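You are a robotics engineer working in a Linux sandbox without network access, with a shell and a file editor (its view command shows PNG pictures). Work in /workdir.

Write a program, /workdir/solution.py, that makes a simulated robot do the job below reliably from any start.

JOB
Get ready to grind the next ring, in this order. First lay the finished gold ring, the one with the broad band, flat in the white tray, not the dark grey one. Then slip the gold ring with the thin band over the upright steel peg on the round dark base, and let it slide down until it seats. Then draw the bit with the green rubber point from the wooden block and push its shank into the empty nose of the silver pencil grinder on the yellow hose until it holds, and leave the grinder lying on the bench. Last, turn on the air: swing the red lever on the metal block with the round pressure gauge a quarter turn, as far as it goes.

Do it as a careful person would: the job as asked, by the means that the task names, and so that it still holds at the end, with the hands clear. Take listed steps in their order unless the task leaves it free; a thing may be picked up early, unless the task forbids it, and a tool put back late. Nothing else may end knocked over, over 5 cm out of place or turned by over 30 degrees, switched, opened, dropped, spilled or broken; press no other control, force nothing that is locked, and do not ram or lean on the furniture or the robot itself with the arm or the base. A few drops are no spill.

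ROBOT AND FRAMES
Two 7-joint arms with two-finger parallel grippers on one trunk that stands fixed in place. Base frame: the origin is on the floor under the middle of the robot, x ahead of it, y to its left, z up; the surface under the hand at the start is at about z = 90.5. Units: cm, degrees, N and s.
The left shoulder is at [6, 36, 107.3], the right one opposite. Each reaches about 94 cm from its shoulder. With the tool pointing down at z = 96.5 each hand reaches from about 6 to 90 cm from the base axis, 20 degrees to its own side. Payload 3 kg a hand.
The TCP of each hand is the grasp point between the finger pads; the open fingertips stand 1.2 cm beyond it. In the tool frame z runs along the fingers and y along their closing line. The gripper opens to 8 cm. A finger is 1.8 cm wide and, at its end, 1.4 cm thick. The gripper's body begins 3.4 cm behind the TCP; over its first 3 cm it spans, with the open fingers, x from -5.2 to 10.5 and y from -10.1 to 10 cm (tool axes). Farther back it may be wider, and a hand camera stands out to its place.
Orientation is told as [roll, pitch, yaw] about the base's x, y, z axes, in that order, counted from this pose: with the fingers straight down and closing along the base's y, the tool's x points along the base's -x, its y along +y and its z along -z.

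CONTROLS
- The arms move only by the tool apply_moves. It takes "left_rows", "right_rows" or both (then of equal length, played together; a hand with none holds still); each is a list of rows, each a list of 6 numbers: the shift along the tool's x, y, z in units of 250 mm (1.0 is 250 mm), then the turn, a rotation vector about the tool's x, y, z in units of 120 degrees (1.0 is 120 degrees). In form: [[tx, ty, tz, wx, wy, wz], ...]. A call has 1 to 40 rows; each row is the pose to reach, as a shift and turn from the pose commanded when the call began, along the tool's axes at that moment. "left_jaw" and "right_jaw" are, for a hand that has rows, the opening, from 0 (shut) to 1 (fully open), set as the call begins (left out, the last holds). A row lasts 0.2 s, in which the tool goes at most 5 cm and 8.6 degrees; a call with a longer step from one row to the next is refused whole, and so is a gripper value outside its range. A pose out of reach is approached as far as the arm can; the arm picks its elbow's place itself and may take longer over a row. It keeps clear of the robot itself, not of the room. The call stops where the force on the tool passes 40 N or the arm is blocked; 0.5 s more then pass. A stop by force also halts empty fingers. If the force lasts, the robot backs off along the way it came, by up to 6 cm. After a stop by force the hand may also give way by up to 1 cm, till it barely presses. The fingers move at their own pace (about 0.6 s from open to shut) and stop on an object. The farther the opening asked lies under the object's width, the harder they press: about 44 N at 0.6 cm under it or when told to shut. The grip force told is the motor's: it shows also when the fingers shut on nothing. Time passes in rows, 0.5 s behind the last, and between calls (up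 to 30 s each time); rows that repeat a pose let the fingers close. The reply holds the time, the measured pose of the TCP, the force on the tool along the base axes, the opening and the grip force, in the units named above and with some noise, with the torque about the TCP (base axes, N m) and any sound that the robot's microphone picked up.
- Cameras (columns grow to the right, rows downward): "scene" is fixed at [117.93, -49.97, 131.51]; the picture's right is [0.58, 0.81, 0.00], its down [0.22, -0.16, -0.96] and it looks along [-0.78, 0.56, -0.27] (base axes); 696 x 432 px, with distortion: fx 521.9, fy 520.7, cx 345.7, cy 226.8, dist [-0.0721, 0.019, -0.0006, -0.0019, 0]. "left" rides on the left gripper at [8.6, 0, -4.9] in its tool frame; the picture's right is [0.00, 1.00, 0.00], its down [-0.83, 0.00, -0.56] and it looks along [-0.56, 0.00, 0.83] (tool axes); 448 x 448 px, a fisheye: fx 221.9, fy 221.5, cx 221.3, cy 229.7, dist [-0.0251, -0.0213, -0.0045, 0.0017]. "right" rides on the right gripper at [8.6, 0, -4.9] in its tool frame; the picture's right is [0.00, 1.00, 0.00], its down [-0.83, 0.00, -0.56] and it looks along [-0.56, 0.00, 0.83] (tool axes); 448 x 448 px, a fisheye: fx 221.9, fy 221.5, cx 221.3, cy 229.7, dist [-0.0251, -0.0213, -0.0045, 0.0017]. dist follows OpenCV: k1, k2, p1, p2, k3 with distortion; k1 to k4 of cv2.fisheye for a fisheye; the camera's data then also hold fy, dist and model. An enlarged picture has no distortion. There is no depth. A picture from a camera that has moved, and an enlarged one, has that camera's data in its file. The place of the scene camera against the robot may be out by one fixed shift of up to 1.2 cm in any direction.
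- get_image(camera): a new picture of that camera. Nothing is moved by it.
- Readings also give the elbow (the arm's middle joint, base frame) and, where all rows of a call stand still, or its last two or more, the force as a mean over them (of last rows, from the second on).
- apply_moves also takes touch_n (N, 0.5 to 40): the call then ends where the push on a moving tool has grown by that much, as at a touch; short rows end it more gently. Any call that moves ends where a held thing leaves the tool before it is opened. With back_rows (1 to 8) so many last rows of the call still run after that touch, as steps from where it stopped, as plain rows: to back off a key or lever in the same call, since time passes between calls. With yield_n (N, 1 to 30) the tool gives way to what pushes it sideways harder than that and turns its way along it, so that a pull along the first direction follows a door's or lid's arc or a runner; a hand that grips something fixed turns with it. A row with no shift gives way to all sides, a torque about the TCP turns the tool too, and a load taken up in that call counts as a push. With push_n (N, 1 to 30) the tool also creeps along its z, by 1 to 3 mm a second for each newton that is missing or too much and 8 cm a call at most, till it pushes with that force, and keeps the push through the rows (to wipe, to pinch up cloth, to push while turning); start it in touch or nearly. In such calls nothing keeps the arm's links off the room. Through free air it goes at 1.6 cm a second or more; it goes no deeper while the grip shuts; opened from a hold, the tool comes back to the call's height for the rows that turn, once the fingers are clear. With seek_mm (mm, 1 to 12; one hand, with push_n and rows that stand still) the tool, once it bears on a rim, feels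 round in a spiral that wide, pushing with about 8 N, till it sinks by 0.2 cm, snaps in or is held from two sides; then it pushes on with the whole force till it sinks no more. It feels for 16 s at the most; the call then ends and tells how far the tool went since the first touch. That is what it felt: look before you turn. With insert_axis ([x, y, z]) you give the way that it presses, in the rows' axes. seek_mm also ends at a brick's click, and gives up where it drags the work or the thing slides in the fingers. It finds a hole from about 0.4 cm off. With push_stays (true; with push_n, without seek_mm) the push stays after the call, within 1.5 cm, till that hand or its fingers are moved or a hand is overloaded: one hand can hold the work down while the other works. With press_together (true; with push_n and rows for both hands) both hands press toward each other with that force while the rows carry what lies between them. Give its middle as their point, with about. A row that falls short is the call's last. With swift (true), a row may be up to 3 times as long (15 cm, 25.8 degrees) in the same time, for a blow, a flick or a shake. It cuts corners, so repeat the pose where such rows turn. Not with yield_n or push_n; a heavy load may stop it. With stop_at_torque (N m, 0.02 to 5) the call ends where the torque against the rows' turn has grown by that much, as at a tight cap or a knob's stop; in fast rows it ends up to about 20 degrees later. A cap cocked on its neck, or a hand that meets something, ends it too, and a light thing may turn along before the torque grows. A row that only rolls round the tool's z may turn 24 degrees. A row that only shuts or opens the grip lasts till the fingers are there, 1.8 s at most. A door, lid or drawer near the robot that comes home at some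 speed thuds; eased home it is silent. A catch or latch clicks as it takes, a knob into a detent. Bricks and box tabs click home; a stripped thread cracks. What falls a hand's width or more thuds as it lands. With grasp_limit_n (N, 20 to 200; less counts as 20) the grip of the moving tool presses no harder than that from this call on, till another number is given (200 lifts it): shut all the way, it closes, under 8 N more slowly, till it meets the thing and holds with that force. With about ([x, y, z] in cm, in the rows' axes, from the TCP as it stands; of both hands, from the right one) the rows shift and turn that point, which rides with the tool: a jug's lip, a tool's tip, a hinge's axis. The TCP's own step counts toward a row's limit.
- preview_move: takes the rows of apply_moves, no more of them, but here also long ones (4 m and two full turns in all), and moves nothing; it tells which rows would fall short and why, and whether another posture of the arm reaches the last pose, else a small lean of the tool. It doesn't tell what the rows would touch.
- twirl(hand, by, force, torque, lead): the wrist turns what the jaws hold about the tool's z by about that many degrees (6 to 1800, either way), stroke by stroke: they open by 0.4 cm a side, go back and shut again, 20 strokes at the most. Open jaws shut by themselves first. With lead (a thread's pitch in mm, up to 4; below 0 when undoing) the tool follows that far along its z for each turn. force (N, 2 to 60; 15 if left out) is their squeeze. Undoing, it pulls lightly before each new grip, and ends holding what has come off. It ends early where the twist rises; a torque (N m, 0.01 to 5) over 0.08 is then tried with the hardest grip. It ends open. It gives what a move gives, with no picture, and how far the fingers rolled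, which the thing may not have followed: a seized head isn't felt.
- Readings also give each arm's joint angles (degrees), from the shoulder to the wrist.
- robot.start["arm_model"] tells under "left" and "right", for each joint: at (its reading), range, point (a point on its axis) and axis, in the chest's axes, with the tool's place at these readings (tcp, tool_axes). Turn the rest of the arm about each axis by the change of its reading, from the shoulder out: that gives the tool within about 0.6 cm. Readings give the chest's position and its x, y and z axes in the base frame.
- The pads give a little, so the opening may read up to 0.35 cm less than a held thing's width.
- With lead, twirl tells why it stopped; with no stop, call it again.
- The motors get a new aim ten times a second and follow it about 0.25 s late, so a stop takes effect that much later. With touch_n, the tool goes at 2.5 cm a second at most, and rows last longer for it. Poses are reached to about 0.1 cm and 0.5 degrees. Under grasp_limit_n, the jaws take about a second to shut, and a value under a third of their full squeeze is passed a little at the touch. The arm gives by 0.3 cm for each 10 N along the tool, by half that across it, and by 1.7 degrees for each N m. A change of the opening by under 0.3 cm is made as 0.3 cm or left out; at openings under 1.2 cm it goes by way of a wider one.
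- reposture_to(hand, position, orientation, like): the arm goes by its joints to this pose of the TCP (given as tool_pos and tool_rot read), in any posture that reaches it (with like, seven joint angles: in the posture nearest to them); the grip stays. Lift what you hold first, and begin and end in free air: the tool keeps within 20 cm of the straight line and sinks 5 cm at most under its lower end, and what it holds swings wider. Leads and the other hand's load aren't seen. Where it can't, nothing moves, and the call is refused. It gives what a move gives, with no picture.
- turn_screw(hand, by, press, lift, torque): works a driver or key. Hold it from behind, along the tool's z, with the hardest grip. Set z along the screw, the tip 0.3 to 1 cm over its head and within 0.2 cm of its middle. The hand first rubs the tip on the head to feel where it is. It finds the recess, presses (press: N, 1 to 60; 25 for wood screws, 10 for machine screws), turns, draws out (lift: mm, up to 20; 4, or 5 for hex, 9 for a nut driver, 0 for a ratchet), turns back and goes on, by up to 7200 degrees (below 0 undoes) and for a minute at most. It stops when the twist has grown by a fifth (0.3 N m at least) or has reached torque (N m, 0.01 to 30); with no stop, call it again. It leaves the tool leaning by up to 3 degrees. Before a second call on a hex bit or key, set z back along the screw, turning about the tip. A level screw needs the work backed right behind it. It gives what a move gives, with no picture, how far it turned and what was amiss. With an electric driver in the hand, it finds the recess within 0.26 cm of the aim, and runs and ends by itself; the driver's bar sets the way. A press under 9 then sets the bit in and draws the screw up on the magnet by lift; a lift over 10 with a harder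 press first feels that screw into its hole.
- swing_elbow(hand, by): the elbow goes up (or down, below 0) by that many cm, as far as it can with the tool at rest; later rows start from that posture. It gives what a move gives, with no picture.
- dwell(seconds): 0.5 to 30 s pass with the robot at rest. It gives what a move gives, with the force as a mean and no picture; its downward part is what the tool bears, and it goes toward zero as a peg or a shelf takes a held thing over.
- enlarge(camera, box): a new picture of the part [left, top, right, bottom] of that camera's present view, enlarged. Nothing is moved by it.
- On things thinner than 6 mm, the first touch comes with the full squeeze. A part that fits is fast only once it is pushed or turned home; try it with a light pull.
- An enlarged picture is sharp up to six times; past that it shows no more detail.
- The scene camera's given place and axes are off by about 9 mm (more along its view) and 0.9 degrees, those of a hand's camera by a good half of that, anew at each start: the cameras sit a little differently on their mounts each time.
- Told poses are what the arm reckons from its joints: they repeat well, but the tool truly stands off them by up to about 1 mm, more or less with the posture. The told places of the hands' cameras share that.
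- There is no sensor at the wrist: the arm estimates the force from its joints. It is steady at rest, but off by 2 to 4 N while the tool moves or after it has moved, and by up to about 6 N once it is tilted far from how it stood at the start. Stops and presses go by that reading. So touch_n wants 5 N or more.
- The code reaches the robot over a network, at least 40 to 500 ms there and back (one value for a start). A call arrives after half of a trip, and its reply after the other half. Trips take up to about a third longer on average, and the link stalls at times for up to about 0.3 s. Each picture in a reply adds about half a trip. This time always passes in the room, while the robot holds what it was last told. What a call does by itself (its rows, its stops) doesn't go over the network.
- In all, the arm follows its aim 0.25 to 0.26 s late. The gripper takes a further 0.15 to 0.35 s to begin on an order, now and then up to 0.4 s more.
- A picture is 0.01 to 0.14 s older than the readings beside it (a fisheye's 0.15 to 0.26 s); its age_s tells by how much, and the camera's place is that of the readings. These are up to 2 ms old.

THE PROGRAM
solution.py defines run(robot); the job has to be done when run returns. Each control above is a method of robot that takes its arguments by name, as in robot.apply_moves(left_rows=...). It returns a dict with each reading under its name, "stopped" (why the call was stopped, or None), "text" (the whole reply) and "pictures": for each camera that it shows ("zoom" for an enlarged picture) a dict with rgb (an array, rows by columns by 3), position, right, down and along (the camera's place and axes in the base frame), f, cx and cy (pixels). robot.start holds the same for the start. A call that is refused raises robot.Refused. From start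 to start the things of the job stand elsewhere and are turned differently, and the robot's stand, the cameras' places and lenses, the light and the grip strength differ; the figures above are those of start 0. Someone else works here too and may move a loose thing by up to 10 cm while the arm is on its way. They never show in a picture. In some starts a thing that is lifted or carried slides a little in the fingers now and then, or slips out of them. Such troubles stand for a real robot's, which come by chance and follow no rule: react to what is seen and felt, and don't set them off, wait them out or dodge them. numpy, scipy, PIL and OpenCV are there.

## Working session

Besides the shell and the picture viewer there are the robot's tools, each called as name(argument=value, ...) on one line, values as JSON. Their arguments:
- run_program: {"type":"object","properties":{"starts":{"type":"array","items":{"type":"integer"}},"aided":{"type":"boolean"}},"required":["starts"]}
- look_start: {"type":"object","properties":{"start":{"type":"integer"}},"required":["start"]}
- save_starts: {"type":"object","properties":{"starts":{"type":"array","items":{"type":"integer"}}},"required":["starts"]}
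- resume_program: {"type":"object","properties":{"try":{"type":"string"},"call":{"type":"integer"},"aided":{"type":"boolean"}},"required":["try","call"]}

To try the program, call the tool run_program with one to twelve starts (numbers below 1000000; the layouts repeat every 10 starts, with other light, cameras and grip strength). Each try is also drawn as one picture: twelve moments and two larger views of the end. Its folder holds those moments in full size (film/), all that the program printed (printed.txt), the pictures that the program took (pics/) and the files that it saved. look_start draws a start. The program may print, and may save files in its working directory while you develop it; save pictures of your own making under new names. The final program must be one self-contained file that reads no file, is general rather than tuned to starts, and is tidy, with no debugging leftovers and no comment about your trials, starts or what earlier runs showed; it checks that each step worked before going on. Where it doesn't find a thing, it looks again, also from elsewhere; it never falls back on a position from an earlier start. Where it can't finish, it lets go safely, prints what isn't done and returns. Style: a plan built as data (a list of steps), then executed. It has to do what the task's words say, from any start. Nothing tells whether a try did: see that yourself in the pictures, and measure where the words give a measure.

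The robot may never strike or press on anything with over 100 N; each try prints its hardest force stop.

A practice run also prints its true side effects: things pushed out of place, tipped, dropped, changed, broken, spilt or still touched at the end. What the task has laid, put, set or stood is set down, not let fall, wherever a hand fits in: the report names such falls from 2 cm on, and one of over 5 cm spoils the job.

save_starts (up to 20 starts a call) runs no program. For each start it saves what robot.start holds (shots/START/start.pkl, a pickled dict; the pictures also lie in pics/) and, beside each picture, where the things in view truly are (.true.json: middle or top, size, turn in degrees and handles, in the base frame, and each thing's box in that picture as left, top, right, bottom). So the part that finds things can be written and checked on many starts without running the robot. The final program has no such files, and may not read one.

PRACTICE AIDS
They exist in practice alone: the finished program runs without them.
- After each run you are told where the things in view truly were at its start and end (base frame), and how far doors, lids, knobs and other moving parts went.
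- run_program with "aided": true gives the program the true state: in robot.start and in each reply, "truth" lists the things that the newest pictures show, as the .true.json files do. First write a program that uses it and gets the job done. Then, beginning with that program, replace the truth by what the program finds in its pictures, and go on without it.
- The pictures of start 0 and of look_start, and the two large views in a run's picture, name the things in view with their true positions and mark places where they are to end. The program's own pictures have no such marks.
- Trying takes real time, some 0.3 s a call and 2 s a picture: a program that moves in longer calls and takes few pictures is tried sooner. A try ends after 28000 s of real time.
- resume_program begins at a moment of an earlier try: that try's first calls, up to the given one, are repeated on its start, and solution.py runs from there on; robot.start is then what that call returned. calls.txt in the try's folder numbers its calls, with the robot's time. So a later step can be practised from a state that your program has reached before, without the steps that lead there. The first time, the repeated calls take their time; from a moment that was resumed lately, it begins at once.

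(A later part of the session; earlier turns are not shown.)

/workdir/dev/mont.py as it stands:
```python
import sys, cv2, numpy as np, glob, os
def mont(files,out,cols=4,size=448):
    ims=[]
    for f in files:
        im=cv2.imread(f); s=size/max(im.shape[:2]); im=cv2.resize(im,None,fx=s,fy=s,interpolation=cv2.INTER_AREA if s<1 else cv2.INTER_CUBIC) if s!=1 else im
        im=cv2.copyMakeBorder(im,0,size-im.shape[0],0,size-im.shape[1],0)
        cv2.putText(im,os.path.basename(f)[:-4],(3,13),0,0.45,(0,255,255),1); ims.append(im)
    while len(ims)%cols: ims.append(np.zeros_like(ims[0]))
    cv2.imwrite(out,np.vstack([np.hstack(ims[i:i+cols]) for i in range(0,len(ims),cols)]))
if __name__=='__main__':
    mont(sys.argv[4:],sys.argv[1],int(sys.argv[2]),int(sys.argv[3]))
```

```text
truly, parts that move: red air cock turns from 0 (shut) to 90 (open) degrees: 0 at the start, 0 to 90 on the way, 90 at the end; knurled throttle collar turns from 0 (shut) to 90 (open) degrees: 0 at the start, 0 to 0.1 on the way, 0.1 at the end; blow gun trigger turns from 0 (shut) to 14 (open) degrees: -0 at the start, -0 to -0 on the way, -0 at the end; vice jaw slides from 0 (shut) to 80 (open) mm: -0 at the start, -0 to -0 on the way, -0 at the end; vice screw bar turns from 0 (shut) to 200 (open) degrees: -0 at the start, -0 to -0 on the way, -0 at the end; cotton polishing mop turns from 0 (shut) to 360 (open) degrees: 0 at the start, 0 to 0 on the way, 0 at the end; press ram slides from 0 (shut) to 42 (open) mm: 0 at the start, 0 to 0 on the way, 0 at the end; bench scale tare button slides from 0 (shut) to 2 (open) mm: -0 at the start, -0 to -0 on the way, -0 at the end
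All done.

start 103: the program ran to its end; ended at 310 s after 175 calls; force stops 0; side effects: none; picture: runs/039_start103/film.png
truly, at the start (base frame, cm): broad cast ring middle [43.7, 10.6, 90.8], turned -29.0 degrees; white ring tray top [43.1, 42.1, 90.8], turned 48.0 degrees; rough ring middle [52.9, 9.2, 90.7], turned -98.0 degrees; steel ring peg top [55.0, 22.5, 94.4], turned -154.0 degrees; pencil air grinder middle [62.5, -0.2, 91.5], turned 80.0 degrees; red air cock middle [69.0, -23.8, 96.7], turned to 0.0 degrees (shut 0.0, open 90.0); cotton polishing mop middle [71.0, -40.6, 102.0], turned to 0.0 degrees (shut 0.0, open 360.0); steel ring peg middle [55.0, 22.5, 94.7], turned -154.0 degrees; yellow grinder hose middle [71.2, -11.8, 91.8]; knurled throttle collar middle [60.2, -0.1, 91.4], turned to 0.0 degrees (shut 0.0, open 90.0); wooden ring stick middle [66.8, 36.0, 91.6], turned 94.0 degrees; blow gun trigger middle [67.2, 8.7, 91.4], turned to -0.0 degrees (shut 0.0, open 14.0); white ring tray middle [43.1, 42.1, 91.3], turned 48.0 degrees; blue blow gun middle [69.6, 11.5, 91.4], turned 90.0 degrees; vice jaw middle [38.2, -52.0, 97.5], slid to -0.0 (shut 0.0, open 8.0); red rouge bar middle [75.0, 29.0, 91.6], turned 100.0 degrees
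truly, at the end (base frame, cm): broad cast ring middle [43.0, 42.0, 91.2], turned -30.0 degrees; white ring tray top [43.1, 42.1, 90.8], turned 48.0 degrees; rough ring middle [54.9, 22.5, 95.4], turned -169.0 degrees; steel ring peg top [55.0, 22.5, 94.4], turned -154.0 degrees; pencil air grinder middle [62.9, -0.1, 91.5], turned 80.0 degrees; red air cock middle [70.8, -22.0, 96.7], turned to 90.0 degrees (shut 0.0, open 90.0); steel ring peg middle [55.0, 22.5, 94.7], turned -154.0 degrees; white ring tray middle [43.1, 42.1, 91.3], turned 48.0 degrees; wooden ring stick middle [66.8, 36.0, 91.6], turned 94.0 degrees; vice jaw middle [38.2, -52.0, 97.5], slid to -0.0 (shut 0.0, open 8.0); vice screw bar middle [30.7, -52.0, 95.1], turned to -0.0 degrees (shut 0.0, open 200.0); red rouge bar middle [75.0, 29.0, 91.6], turned 100.0 degrees; cotton polishing mop middle [71.0, -40.6, 102.0], turned to 0.0 degrees (shut 0.0, open 360.0); yellow polishing cloth middle [75.2, 50.2, 90.6], its own corners [[84.0, 41.8, 90.6], [83.6, 58.5, 90.7], [66.9, 58.3, 90.8], [67.2, 41.7, 90.6]], 100% lying open; blow gun trigger middle [67.2, 8.6, 91.4], turned to -0.0 degrees (shut 0.0, open 14.0); white felt bob middle [80.9, 20.0, 93.5], turned 92.0 degrees
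truly, parts that move: red air cock turns from 0 (shut) to 90 (open) degrees: 0 at the start, 0 to 90 on the way, 90 at the end; cotton polishing mop turns from 0 (shut) to 360 (open) degrees: 0 at the start, 0 to 0 on the way, 0 at the end; knurled throttle collar turns from 0 (shut) to 90 (open) degrees: 0 at the start, 0 to 0 on the way, -0 at the end; blow gun trigger turns from 0 (shut) to 14 (open) degrees: -0 at the start, -0 to -0 on the way, -0 at the end; vice jaw slides from 0 (shut) to 80 (open) mm: -0 at the start, -0 to -0 on the way, -0 at the end; vice screw bar turns from 0 (shut) to 200 (open) degrees: -0 at the start, -0 to -0 on the way, -0 at the end; blue cleaner button slides from 0 (shut) to 2 (open) mm: -0 at the start, -0 to -0 on the way, -0 at the end
All done.

start 104: the program ran to its end; ended at 278 s after 170 calls; force stops 0; side effects: none; picture: runs/039_start104/film.png
truly, at the start (base frame, cm): broad cast ring middle [48.1, 15.8, 90.8], turned -10.0 degrees; white ring tray top [51.1, 47.1, 90.8], turned -98.0 degrees; rough ring middle [41.5, 20.6, 90.7], turned -155.0 degrees; steel ring peg top [48.7, -8.0, 94.4], turned 92.0 degrees; pencil air grinder middle [62.5, -10.2, 91.5], turned 80.0 degrees; red air cock middle [69.0, -33.7, 96.7], turned to 0.0 degrees (shut 0.0, open 90.0); steel ring peg middle [48.7, -8.0, 94.7], turned 92.0 degrees; knurled throttle collar middle [60.2, -10.1, 91.4], turned to 0.0 degrees (shut 0.0, open 90.0); wooden ring stick middle [66.8, 26.0, 91.6], turned 94.0 degrees; yellow grinder hose middle [71.3, -21.8, 91.8]; red rouge bar middle [75.0, 19.0, 91.6], turned 100.0 degrees; cotton polishing mop middle [71.0, -50.5, 102.0], turned to 0.0 degrees (shut 0.0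, open 360.0); blow gun trigger middle [67.2, -1.3, 91.4], turned to -0.0 degrees (shut 0.0, open 14.0); white felt bob middle [81.0, 10.0, 93.5], turned 90.0 degrees; blue blow gun middle [69.6, 1.5, 91.4], turned 90.0 degrees; blue blow gun hose middle [76.8, -9.8, 91.0]
truly, at the end (base frame, cm): broad cast ring middle [50.9, 47.1, 91.2], turned -9.0 degrees; white ring tray top [51.1, 47.1, 90.8], turned -98.0 degrees; rough ring middle [48.6, -8.0, 95.4], turned -166.0 degrees; steel ring peg top [48.7, -8.0, 94.4], turned 92.0 degrees; pencil air grinder middle [62.7, -10.0, 91.5], turned 81.0 degrees; red air cock middle [70.8, -32.0, 96.7], turned to 90.0 degrees (shut 0.0, open 90.0); white ring tray middle [51.1, 47.1, 91.3], turned -98.0 degrees; wooden ring stick middle [66.8, 26.0, 91.6], turned 94.0 degrees; vice jaw middle [38.2, -62.0, 97.5], slid to -0.0 (shut 0.0, open 8.0); yellow polishing cloth middle [75.2, 40.3, 90.6], its own corners [[84.0, 31.8, 90.6], [83.6, 48.6, 90.7], [66.9, 48.4, 90.8], [67.2, 31.7, 90.6]], 100% lying open; red rouge bar middle [75.0, 19.0, 91.6], turned 100.0 degrees; vice screw bar middle [30.7, -62.0, 95.1], turned to -0.0 degrees (shut 0.0, open 200.0); cotton polishing mop middle [71.0, -50.5, 102.0], turned to 0.0 degrees (shut 0.0, open 360.0); white felt bob middle [81.0, 10.3, 93.5], turned 91.0 degrees; press ram middle [88.0, 56.0, 104.2], slid to 0.0 (shut 0.0, open 4.2); blow gun trigger middle [67.2, -1.3, 91.4], turned to -0.0 degrees (shut 0.0, open 14.0)
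truly, parts that move: red air cock turns from 0 (shut) to 90 (open) degrees: 0 at the start, 0 to 90 on the way, 90 at the end; knurled throttle collar turns from 0 (shut) to 90 (open) degrees: 0 at the start, 0 to 0 on the way, 0 at the end; cotton polishing mop turns from 0 (shut) to 360 (open) degrees: 0 at the start, 0 to 0 on the way, 0 at the end; blow gun trigger turns from 0 (shut) to 14 (open) degrees: -0 at the start, -0 to -0 on the way, -0 at the end; vice jaw slides from 0 (shut) to 80 (open) mm: -0 at the start, -0 to -0 on the way, -0 at the end; vice screw bar turns from 0 (shut) to 200 (open) degrees: -0 at the start, -0 to -0 on the way, -0 at the end; press ram slides from 0 (shut) to 42 (open) mm: 0 at the start, 0 to 0 on the way, 0 at the end; bench scale tare button slides from 0 (shut) to 2 (open) mm: -0 at the start, -0 to -0 on the way, -0 at the end
All done.
```

```bash
cd /workdir && cp solution.py dev/old/solution_039.py && rm -rf v/e && mkdir -p v/e && for d in runs/039_start*; do cp $(ls $d/pics/*_zoom.png | tail -3 | head -1) v/e/${d##*_}.png; done; python3 dev/mont.py v/a.png 6 240 v/e/*.png; cat dev/x_dropbit.py; cat dev/build.sh
```

```text
# ---- dev: let the bit fall somewhere, then carry on
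def _drop(job):
    h=job.left; r=np.random.default_rng(int(abs(h.lens['f'])*1000))
    p=h.over(job.lever.place+[r.uniform(-18,4),r.uniform(26,55),0],r.uniform(11,19))
    job.k=0; h.go(p,facing(r.uniform(-30,30),r.uniform(-10,20),r.uniform(-55,0))); h.release(); say('DROP',p); job.regroup(); job.dropped=True
PLAN[1:3]=[Step('drop',[(Job.find_air_block,),(Job.take_bit,),(_drop,)],lambda j:hasattr(j,'dropped'))]
del PLAN[-1]
#!/bin/bash
# dev/build.sh [extra dev files]  -> debug build;   dev/build.sh final -> clean build
cd /workdir; if [ "$1" = final ]; then cat src/[0-9]*.py > solution.py; else cat src/[0-9]*.py "$@" dev/dbg2.py > solution.py; fi; python3 -m py_compile solution.py; wc -l solution.py
```

View /workdir/v/a.png

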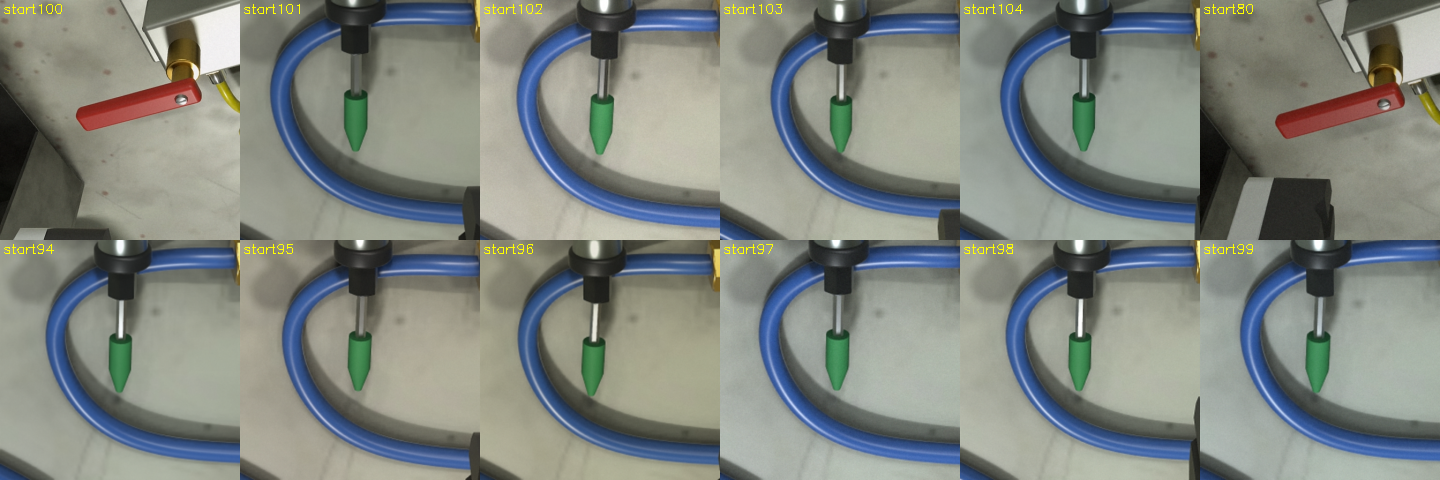

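```bash
cd /workdir && python3 dev/mont.py v/a.png 5 260 $(ls runs/039_start80/pics/*_zoom.png | tail -5) $(ls runs/039_start100/pics/*_zoom.png | tail -5); dev/build.sh dev/x_dropbit.py
```

```text
1629 solution.py
```

View /workdir/v/a.png

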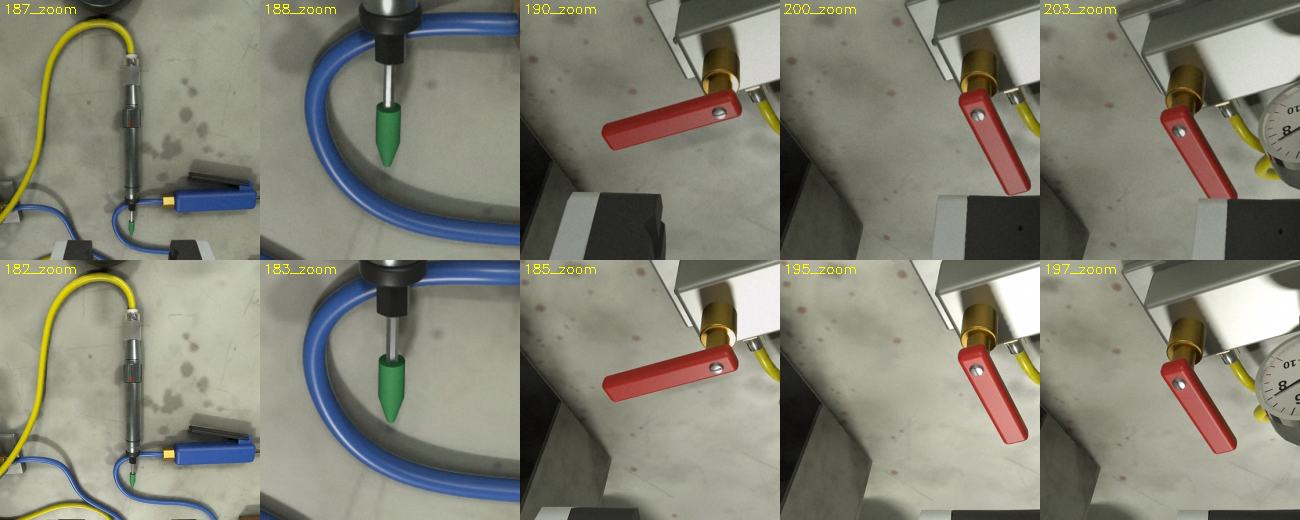

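run_program(starts=[61,63,65,68], aided=true)

```text
start 61: the program ran to its end; ended at 290 s after 128 calls; force stops 0; side effects: none; picture: runs/040_start61/film.png
truly, at the start (base frame, cm): broad cast ring middle [33.7, 30.2, 90.8], turned 93.0 degrees; white ring tray top [41.9, 50.5, 90.8], turned -162.0 degrees; rough ring middle [42.9, 15.4, 90.7], turned -112.0 degrees; steel ring peg top [38.4, 5.8, 94.4], turned -19.0 degrees; pencil air grinder middle [57.5, -0.2, 91.5], turned 80.0 degrees; red air cock middle [64.0, -23.8, 96.7], turned to 0.0 degrees (shut 0.0, open 90.0); cotton polishing mop middle [66.0, -40.6, 102.0], turned to 0.0 degrees (shut 0.0, open 360.0); wooden ring stick middle [61.8, 36.0, 91.6], turned 94.0 degrees; yellow grinder hose middle [66.2, -11.8, 91.8]; white ring tray middle [41.9, 50.5, 91.3], turned -162.0 degrees; knurled throttle collar middle [55.2, -0.1, 91.4], turned to 0.0 degrees (shut 0.0, open 90.0); steel ring peg middle [38.4, 5.8, 94.7], turned -19.0 degrees; red rouge bar middle [70.0, 29.0, 91.6], turned 100.0 degrees; blow gun trigger middle [62.2, 8.7, 91.4], turned to -0.0 degrees (shut 0.0, open 14.0); blue blow gun hose middle [71.8, 0.2, 91.0]; blue blow gun middle [64.6, 11.5, 91.4], turned 90.0 degrees
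truly, at the end (base frame, cm): broad cast ring middle [33.7, 30.2, 90.8], turned 93.0 degrees; white ring tray top [41.9, 50.5, 90.8], turned -162.0 degrees; rough ring middle [42.9, 15.4, 90.7], turned -112.0 degrees; steel ring peg top [38.4, 5.8, 94.4], turned -19.0 degrees; pencil air grinder middle [57.5, 0.0, 91.5], turned 78.0 degrees; red air cock middle [64.0, -23.8, 96.7], turned to 0.0 degrees (shut 0.0, open 90.0); wooden ring stick middle [61.8, 36.0, 91.6], turned 94.0 degrees; red rouge bar middle [70.0, 29.0, 91.6], turned 100.0 degrees; vice jaw middle [33.2, -52.0, 97.5], slid to -0.0 (shut 0.0, open 8.0); white ring tray middle [41.9, 50.5, 91.3], turned -162.0 degrees; cotton polishing mop middle [66.0, -40.6, 102.0], turned to 0.0 degrees (shut 0.0, open 360.0); yellow polishing cloth middle [70.2, 50.2, 90.6], its own corners [[79.0, 41.8, 90.6], [78.6, 58.5, 90.7], [61.9, 58.3, 90.8], [62.2, 41.7, 90.6]], 100% lying open; white felt bob middle [76.1, 20.3, 93.5], turned 91.0 degrees; vice screw bar middle [25.7, -52.0, 95.1], turned to -0.0 degrees (shut 0.0, open 200.0); blow gun trigger middle [62.2, 8.7, 91.4], turned to -0.0 degrees (shut 0.0, open 14.0); blue blow gun middle [64.6, 11.5, 91.4], turned 90.0 degrees
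truly, parts that move: red air cock turns from 0 (shut) to 90 (open) degrees: 0 at the start, 0 to 0 on the way, 0 at the end; cotton polishing mop turns from 0 (shut) to 360 (open) degrees: 0 at the start, 0 to 0 on the way, 0 at the end; knurled throttle collar turns from 0 (shut) to 90 (open) degrees: 0 at the start, 0 to 0 on the way, 0 at the end; blow gun trigger turns from 0 (shut) to 14 (open) degrees: -0 at the start, -0 to -0 on the way, -0 at the end; vice jaw slides from 0 (shut) to 80 (open) mm: -0 at the start, -0 to -0 on the way, -0 at the end; vice screw bar turns from 0 (shut) to 200 (open) degrees: -0 at the start, -0 to -0 on the way, -0 at the end; press ram slides from 0 (shut) to 42 (open) mm: 0 at the start, 0 to 0 on the way, 0 at the end; bench scale tare button slides from 0 (shut) to 2 (open) mm: -0 at the start, -0 to -0 on the way, -0 at the end
All done.

start 63: the program ran to its end; ended at 439 s after 227 calls; force stops 0; side effects: none; picture: runs/040_start63/film.png
truly, at the start (base frame, cm): broad cast ring middle [43.7, 10.6, 90.8], turned -29.0 degrees; white ring tray top [43.1, 42.1, 90.8], turned 48.0 degrees; rough ring middle [52.9, 9.2, 90.7], turned -98.0 degrees; steel ring peg top [55.0, 22.5, 94.4], turned -154.0 degrees; pencil air grinder middle [62.5, -0.2, 91.5], turned 80.0 degrees; red air cock middle [69.0, -23.8, 96.7], turned to 0.0 degrees (shut 0.0, open 90.0); cotton polishing mop middle [71.0, -40.6, 102.0], turned to 0.0 degrees (shut 0.0, open 360.0); steel ring peg middle [55.0, 22.5, 94.7], turned -154.0 degrees; yellow grinder hose middle [71.2, -11.8, 91.8]; wooden ring stick middle [66.8, 36.0, 91.6], turned 94.0 degrees; knurled throttle collar middle [60.2, -0.1, 91.4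], turned to 0.0 degrees (shut 0.0, open 90.0); red rouge bar middle [75.0, 29.0, 91.6], turned 100.0 degrees; white ring tray middle [43.1, 42.1, 91.3], turned 48.0 degrees; white felt bob middle [81.0, 20.0, 93.5], turned 90.0 degrees; blow gun trigger middle [67.2, 8.7, 91.4], turned to -0.0 degrees (shut 0.0, open 14.0); blue blow gun middle [69.6, 11.5, 91.4], turned 90.0 degrees
truly, at the end (base frame, cm): broad cast ring middle [43.7, 10.6, 90.8], turned -29.0 degrees; white ring tray top [43.1, 42.1, 90.8], turned 48.0 degrees; rough ring middle [52.8, 9.7, 90.7], turned -87.0 degrees; steel ring peg top [55.0, 22.5, 94.4], turned -154.0 degrees; pencil air grinder middle [62.5, -0.2, 91.4], turned 82.0 degrees; red air cock middle [69.0, -23.8, 96.7], turned to 0.0 degrees (shut 0.0, open 90.0); steel ring peg middle [55.0, 22.5, 94.7], turned -154.0 degrees; white ring tray middle [43.1, 42.1, 91.3], turned 48.0 degrees; wooden ring stick middle [66.8, 36.0, 91.6], turned 94.0 degrees; vice jaw middle [38.2, -52.0, 97.5], slid to -0.0 (shut 0.0, open 8.0); vice screw bar middle [30.7, -52.0, 95.1], turned to -0.0 degrees (shut 0.0, open 200.0); red rouge bar middle [75.0, 29.0, 91.6], turned 100.0 degrees; cotton polishing mop middle [71.0, -40.6, 102.0], turned to 0.0 degrees (shut 0.0, open 360.0); yellow polishing cloth middle [75.2, 50.2, 90.6], its own corners [[84.0, 41.8, 90.6], [83.6, 58.5, 90.7], [66.9, 58.3, 90.8], [67.2, 41.7, 90.6]], 100% lying open; blow gun trigger middle [67.2, 8.7, 91.4], turned to -0.0 degrees (shut 0.0, open 14.0); white felt bob middle [81.1, 20.0, 93.5], turned 90.0 degrees
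truly, parts that move: red air cock turns from 0 (shut) to 90 (open) degrees: 0 at the start, 0 to 0 on the way, 0 at the end; cotton polishing mop turns from 0 (shut) to 360 (open) degrees: 0 at the start, 0 to 0 on the way, 0 at the end; knurled throttle collar turns from 0 (shut) to 90 (open) degrees: 0 at the start, 0 to 0 on the way, -0 at the end; blow gun trigger turns from 0 (shut) to 14 (open) degrees: -0 at the start, -0 to -0 on the way, -0 at the end; vice jaw slides from 0 (shut) to 80 (open) mm: -0 at the start, -0 to -0 on the way, -0 at the end; vice screw bar turns from 0 (shut) to 200 (open) degrees: -0 at the start, -0 to -0 on the way, -0 at the end; bench scale tare button slides from 0 (shut) to 2 (open) mm: -0 at the start, -0 to -0 on the way, -0 at the end; press ram slides from 0 (shut) to 42 (open) mm: 0 at the start, 0 to 0 on the way, 0 at the end
Setback while trying to push the green bit into the grinder's nose: the bit has rolled away
All done.

start 65: the program ran to its end; ended at 272 s after 142 calls; force stops 0; side effects: none; picture: runs/040_start65/film.png
truly, at the start (base frame, cm): broad cast ring middle [57.8, 10.7, 90.8], turned 71.0 degrees; white ring tray top [47.9, 37.8, 90.8], turned 154.0 degrees; rough ring middle [48.5, 21.4, 90.7], turned 154.0 degrees; steel ring peg top [45.6, 8.4, 94.4], turned 77.0 degrees; pencil air grinder middle [62.5, -5.2, 91.5], turned 80.0 degrees; red air cock middle [69.0, -28.8, 96.7], turned to 0.0 degrees (shut 0.0, open 90.0); steel ring peg middle [45.6, 8.4, 94.7], turned 77.0 degrees; wooden ring stick middle [66.8, 31.0, 91.6], turned 94.0 degrees; white ring tray middle [47.9, 37.8, 91.3], turned 154.0 degrees; knurled throttle collar middle [60.2, -5.1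, 91.4], turned to 0.0 degrees (shut 0.0, open 90.0); red rouge bar middle [75.0, 24.0, 91.6], turned 100.0 degrees; blow gun trigger middle [67.2, 3.7, 91.4], turned to -0.0 degrees (shut 0.0, open 14.0); blue blow gun middle [69.6, 6.5, 91.4], turned 90.0 degrees; white felt bob middle [81.0, 15.0, 93.5], turned 90.0 degrees; green rubber point middle [81.1, 9.1, 93.6], turned 90.0 degrees; yellow grinder hose middle [71.2, -16.8, 91.8]
truly, at the end (base frame, cm): broad cast ring middle [57.8, 10.7, 90.8], turned 71.0 degrees; white ring tray top [47.9, 37.8, 90.8], turned 154.0 degrees; rough ring middle [48.5, 21.4, 90.7], turned 154.0 degrees; steel ring peg top [45.6, 8.4, 94.4], turned 77.0 degrees; pencil air grinder middle [62.7, -4.9, 91.5], turned 78.0 degrees; red air cock middle [69.0, -28.8, 96.7], turned to 0.0 degrees (shut 0.0, open 90.0); white ring tray middle [47.9, 37.8, 91.3], turned 154.0 degrees; wooden ring stick middle [66.8, 31.0, 91.6], turned 94.0 degrees; vice jaw middle [38.2, -57.0, 97.5], slid to -0.0 (shut 0.0, open 8.0); red rouge bar middle [75.0, 24.0, 91.6], turned 100.0 degrees; steel ring peg middle [45.6, 8.4, 94.7], turned 77.0 degrees; vice screw bar middle [30.7, -57.0, 95.1], turned to -0.0 degrees (shut 0.0, open 200.0); yellow polishing cloth middle [75.2, 45.2, 90.6], its own corners [[84.0, 36.8, 90.6], [83.6, 53.5, 90.7], [66.9, 53.3, 90.8], [67.2, 36.7, 90.6]], 100% lying open; cotton polishing mop middle [71.0, -45.6, 102.0], turned to 0.0 degrees (shut 0.0, open 360.0); white felt bob middle [81.0, 15.3, 93.5], turned 91.0 degrees; blow gun trigger middle [67.2, 3.6, 91.4], turned to -0.0 degrees (shut 0.0, open 14.0)
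truly, parts that move: red air cock turns from 0 (shut) to 90 (open) degrees: 0 at the start, 0 to 0 on the way, 0 at the end; knurled throttle collar turns from 0 (shut) to 90 (open) degrees: 0 at the start, 0 to 0 on the way, 0 at the end; blow gun trigger turns from 0 (shut) to 14 (open) degrees: -0 at the start, -0 to -0 on the way, -0 at the end; vice jaw slides from 0 (shut) to 80 (open) mm: -0 at the start, -0 to -0 on the way, -0 at the end; vice screw bar turns from 0 (shut) to 200 (open) degrees: -0 at the start, -0 to -0 on the way, -0 at the end; cotton polishing mop turns from 0 (shut) to 360 (open) degrees: 0 at the start, 0 to 0 on the way, 0 at the end; press ram slides from 0 (shut) to 42 (open) mm: 0 at the start, 0 to 0 on the way, 0 at the end; bench scale tare button slides from 0 (shut) to 2 (open) mm: -0 at the start, -0 to -0 on the way, -0 at the end
All done.

start 68: the program ran to its end; ended at 348 s after 202 calls; force stops 0; side effects: none; picture: runs/040_start68/film.png
truly, at the start (base frame, cm): broad cast ring middle [46.5, 13.9, 90.8], turned 70.0 degrees; white ring tray top [48.2, 33.0, 90.8], turned -158.0 degrees; rough ring middle [49.8, 2.9, 90.7], turned 125.0 degrees; steel ring peg top [36.9, 1.9, 94.4], turned 91.0 degrees; pencil air grinder middle [57.5, -10.2, 91.5], turned 80.0 degrees; red air cock middle [64.0, -33.8, 96.7], turned to 0.0 degrees (shut 0.0, open 90.0); knurled throttle collar middle [55.2, -10.1, 91.4], turned to 0.0 degrees (shut 0.0, open 90.0); yellow grinder hose middle [66.2, -21.8, 91.8]; wooden ring stick middle [61.8, 26.0, 91.6], turned 94.0 degrees; blow gun trigger middle [62.2, -1.3, 91.4], turned to -0.0 degrees (shut 0.0, open 14.0); blue blow gun middle [64.6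, 1.5, 91.4], turned 90.0 degrees; red rouge bar middle [70.0, 19.0, 91.6], turned 100.0 degrees; white felt bob middle [76.0, 10.0, 93.5], turned 90.0 degrees; steel ring peg middle [36.9, 1.9, 94.7], turned 91.0 degrees; cotton polishing mop middle [66.0, -50.6, 102.0], turned to 0.0 degrees (shut 0.0, open 360.0)
truly, at the end (base frame, cm): broad cast ring middle [46.5, 13.9, 90.8], turned 70.0 degrees; white ring tray top [48.2, 33.0, 90.8], turned -158.0 degrees; rough ring middle [49.8, 2.9, 90.7], turned 125.0 degrees; steel ring peg top [36.9, 1.9, 94.4], turned 91.0 degrees; pencil air grinder middle [57.6, -10.2, 91.4], turned 78.0 degrees; red air cock middle [64.0, -33.8, 96.7], turned to 0.0 degrees (shut 0.0, open 90.0); white ring tray middle [48.2, 33.0, 91.3], turned -158.0 degrees; wooden ring stick middle [61.8, 26.0, 91.6], turned 94.0 degrees; yellow polishing cloth middle [70.2, 40.2, 90.6], its own corners [[79.0, 31.8, 90.6], [78.6, 48.5, 90.7], [61.9, 48.3, 90.8], [62.2, 31.7, 90.6]], 100% lying open; red rouge bar middle [70.0, 19.0, 91.6], turned 100.0 degrees; cotton polishing mop middle [66.0, -50.6, 102.0], turned to 0.0 degrees (shut 0.0, open 360.0); vice jaw middle [33.2, -62.0, 97.5], slid to -0.0 (shut 0.0, open 8.0); vice screw bar middle [25.7, -62.0, 95.1], turned to -0.0 degrees (shut 0.0, open 200.0); white felt bob middle [75.9, 10.0, 93.5], turned 92.0 degrees; press ram middle [83.0, 56.0, 104.2], slid to 0.0 (shut 0.0, open 4.2); steel ring peg middle [36.9, 1.9, 94.7], turned 91.0 degrees
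truly, parts that move: red air cock turns from 0 (shut) to 90 (open) degrees: 0 at the start, 0 to 0 on the way, 0 at the end; knurled throttle collar turns from 0 (shut) to 90 (open) degrees: 0 at the start, 0 to 0.1 on the way, 0 at the end; blow gun trigger turns from 0 (shut) to 14 (open) degrees: -0 at the start, -0 to -0 on the way, -0 at the end; cotton polishing mop turns from 0 (shut) to 360 (open) degrees: 0 at the start, 0 to 0 on the way, 0 at the end; vice jaw slides from 0 (shut) to 80 (open) mm: -0 at the start, -0 to -0 on the way, -0 at the end; vice screw bar turns from 0 (shut) to 200 (open) degrees: -0 at the start, -0 to -0 on the way, -0 at the end; press ram slides from 0 (shut) to 42 (open) mm: 0 at the start, 0 to 0 on the way, 0 at the end; bench scale tare button slides from 0 (shut) to 2 (open) mm: -0 at the start, -0 to -0 on the way, -0 at the end
All done.
```

```bash
cd /workdir && dev/build.sh final && md5sum solution.py dev/old/solution_039.py && rm -rf v/e && mkdir -p v/e && for d in runs/040_start*; do cp $(ls $d/pics/*_zoom.png | tail -1) v/e/${d##*_}.png; done; python3 dev/mont.py v/a.png 4 240 v/e/*.png; grep -n -i "truth\|open(\|pickle\|start [0-9]\|debug\|trial" solution.py
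```

```text
1561 solution.py
431cdf61203f6c514b5e4a3d6bfadefc  solution.py
431cdf61203f6c514b5e4a3d6bfadefc  dev/old/solution_039.py
```

View /workdir/v/a.png

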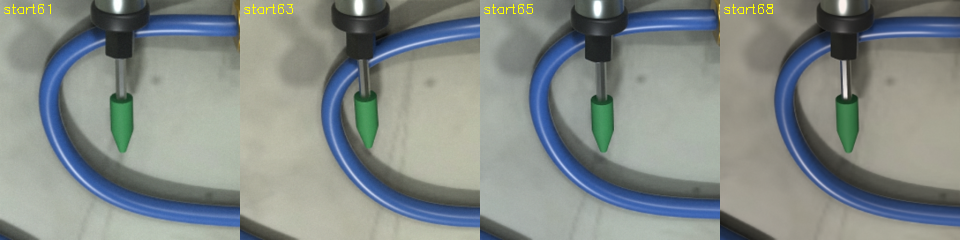

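run_program(starts=[105,106])

```text
start 105: the program ran to its end; ended at 288 s after 167 calls; force stops 0; side effects: none; picture: runs/041_start105/film.png
truly, at the start (base frame, cm): broad cast ring middle [57.8, 10.7, 90.8], turned 71.0 degrees; white ring tray top [47.9, 37.8, 90.8], turned 155.0 degrees; rough ring middle [48.5, 21.5, 90.7], turned 154.0 degrees; steel ring peg top [45.6, 8.4, 94.4], turned 77.0 degrees; pencil air grinder middle [62.5, -5.2, 91.5], turned 80.0 degrees; red air cock middle [69.0, -28.7, 96.7], turned to 0.0 degrees (shut 0.0, open 90.0); steel ring peg middle [45.6, 8.4, 94.7], turned 77.0 degrees; cotton polishing mop middle [71.0, -45.5, 102.0], turned to 0.0 degrees (shut 0.0, open 360.0); knurled throttle collar middle [60.2, -5.1, 91.4], turned to 0.0 degrees (shut 0.0, open 90.0); white ring tray middle [47.9, 37.8, 91.3], turned 155.0 degrees; yellow grinder hose middle [71.3, -16.8, 91.8]; wooden ring stick middle [66.8, 31.0, 91.6], turned 94.0 degrees
truly, at the end (base frame, cm): broad cast ring middle [47.8, 38.3, 91.2], turned 21.0 degrees; white ring tray top [47.9, 37.8, 90.8], turned 155.0 degrees; rough ring middle [45.5, 8.4, 95.4], turned 164.0 degrees; steel ring peg top [45.6, 8.4, 94.4], turned 77.0 degrees; pencil air grinder middle [62.8, -5.0, 91.5], turned 80.0 degrees; red air cock middle [70.8, -27.0, 96.7], turned to 90.0 degrees (shut 0.0, open 90.0); white ring tray middle [47.9, 37.8, 91.3], turned 155.0 degrees; wooden ring stick middle [66.8, 31.0, 91.6], turned 94.0 degrees; vice jaw middle [38.2, -57.0, 97.5], slid to -0.0 (shut 0.0, open 8.0); red rouge bar middle [75.0, 24.0, 91.6], turned 100.0 degrees; vice screw bar middle [30.7, -57.0, 95.1], turned to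 -0.0 degrees (shut 0.0, open 200.0); steel ring peg middle [45.6, 8.4, 94.7], turned 77.0 degrees; yellow polishing cloth middle [75.2, 45.3, 90.6], its own corners [[84.0, 36.8, 90.6], [83.6, 53.6, 90.7], [66.9, 53.4, 90.8], [67.2, 36.7, 90.6]], 100% lying open; cotton polishing mop middle [71.0, -45.5, 102.0], turned to 0.0 degrees (shut 0.0, open 360.0); white felt bob middle [80.9, 15.0, 93.5], turned 93.0 degrees; blow gun trigger middle [67.2, 3.7, 91.4], turned to -0.0 degrees (shut 0.0, open 14.0)
truly, parts that move: red air cock turns from 0 (shut) to 90 (open) degrees: 0 at the start, 0 to 90 on the way, 90 at the end; cotton polishing mop turns from 0 (shut) to 360 (open) degrees: 0 at the start, 0 to 0 on the way, 0 at the end; knurled throttle collar turns from 0 (shut) to 90 (open) degrees: 0 at the start, 0 to 0.1 on the way, 0.1 at the end; vice jaw slides from 0 (shut) to 80 (open) mm: -0 at the start, -0 to -0 on the way, -0 at the end; vice screw bar turns from 0 (shut) to 200 (open) degrees: -0 at the start, -0 to -0 on the way, -0 at the end; blow gun trigger turns from 0 (shut) to 14 (open) degrees: -0 at the start, -0 to -0 on the way, -0 at the end; press ram slides from 0 (shut) to 42 (open) mm: 0 at the start, 0 to 0 on the way, 0 at the end; blue cleaner button slides from 0 (shut) to 2 (open) mm: -0 at the start, -0 to -0 on the way, -0 at the end
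All done.

start 106: the program ran to its end; ended at 306 s after 168 calls; force stops 0; side effects: none; picture: runs/041_start106/film.png
truly, at the start (base frame, cm): broad cast ring middle [46.5, 23.2, 90.8], turned 10.0 degrees; white ring tray top [46.1, 33.8, 90.8], turned -8.0 degrees; rough ring middle [45.7, -5.8, 90.7], turned 51.0 degrees; steel ring peg top [44.6, 5.2, 94.4], turned 47.0 degrees; pencil air grinder middle [62.5, -5.2, 91.5], turned 80.0 degrees; red air cock middle [69.0, -28.7, 96.7], turned to 0.0 degrees (shut 0.0, open 90.0); white ring tray middle [46.1, 33.8, 91.3], turned -8.0 degrees; wooden ring stick middle [66.8, 31.0, 91.6], turned 94.0 degrees; cotton polishing mop middle [71.0, -45.5, 102.0], turned to 0.0 degrees (shut 0.0, open 360.0); steel ring peg middle [44.6, 5.2, 94.7], turned 47.0 degrees; red rouge bar middle [75.0, 24.0, 91.6], turned 100.0 degrees
truly, at the end (base frame, cm): broad cast ring middle [45.9, 33.8, 91.2], turned 1.0 degrees; white ring tray top [46.1, 33.8, 90.8], turned -8.0 degrees; rough ring middle [44.7, 5.2, 95.4], turned -18.0 degrees; steel ring peg top [44.6, 5.2, 94.4], turned 47.0 degrees; pencil air grinder middle [62.7, -5.0, 91.5], turned 80.0 degrees; red air cock middle [70.8, -27.0, 96.7], turned to 90.0 degrees (shut 0.0, open 90.0); white ring tray middle [46.1, 33.8, 91.3], turned -8.0 degrees; wooden ring stick middle [66.8, 31.0, 91.6], turned 94.0 degrees; vice jaw middle [38.2, -57.0, 97.5], slid to -0.0 (shut 0.0, open 8.0); red rouge bar middle [75.0, 24.0, 91.6], turned 100.0 degrees; vice screw bar middle [30.7, -57.0, 95.1], turned to -0.0 degrees (shut 0.0, open 200.0); yellow polishing cloth middle [75.2, 45.3, 90.6], its own corners [[84.0, 36.8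, 90.6], [83.6, 53.6, 90.7], [66.9, 53.4, 90.8], [67.2, 36.7, 90.6]], 100% lying open; cotton polishing mop middle [71.0, -45.5, 102.0], turned to 0.0 degrees (shut 0.0, open 360.0); steel ring peg middle [44.6, 5.2, 94.7], turned 47.0 degrees; white felt bob middle [81.0, 15.5, 93.5], turned 89.0 degrees; blow gun trigger middle [67.2, 3.7, 91.4], turned to -0.0 degrees (shut 0.0, open 14.0)
truly, parts that move: red air cock turns from 0 (shut) to 90 (open) degrees: 0 at the start, 0 to 90 on the way, 90 at the end; cotton polishing mop turns from 0 (shut) to 360 (open) degrees: 0 at the start, 0 to 0 on the way, 0 at the end; vice jaw slides from 0 (shut) to 80 (open) mm: -0 at the start, -0 to -0 on the way, -0 at the end; vice screw bar turns from 0 (shut) to 200 (open) degrees: -0 at the start, -0 to -0 on the way, -0 at the end; blow gun trigger turns from 0 (shut) to 14 (open) degrees: -0 at the start, -0 to -0 on the way, -0 at the end; knurled throttle collar turns from 0 (shut) to 90 (open) degrees: 0 at the start, 0 to 0.1 on the way, 0 at the end; press ram slides from 0 (shut) to 42 (open) mm: 0 at the start, 0 to 0 on the way, 0 at the end; blue cleaner button slides from 0 (shut) to 2 (open) mm: -0 at the start, -0 to -0 on the way, -0 at the end
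All done.
```

```bash
cd /workdir && python3 dev/mont.py v/a.png 5 240 $(ls runs/041_start105/pics/*_zoom.png | tail -5) $(ls runs/041_start106/pics/*_zoom.png | tail -5); md5sum solution.py; grep -l Setback runs/03[89]_start*/printed.txt runs/041_start*/printed.txt
```

```text
431cdf61203f6c514b5e4a3d6bfadefc  solution.py
runs/038_start91/printed.txt
```

View /workdir/v/a.png

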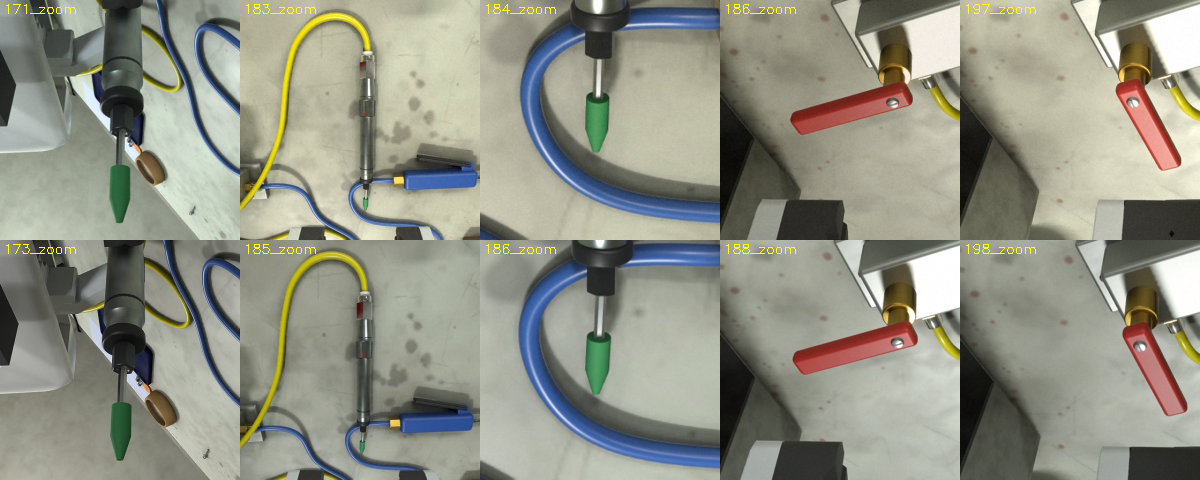

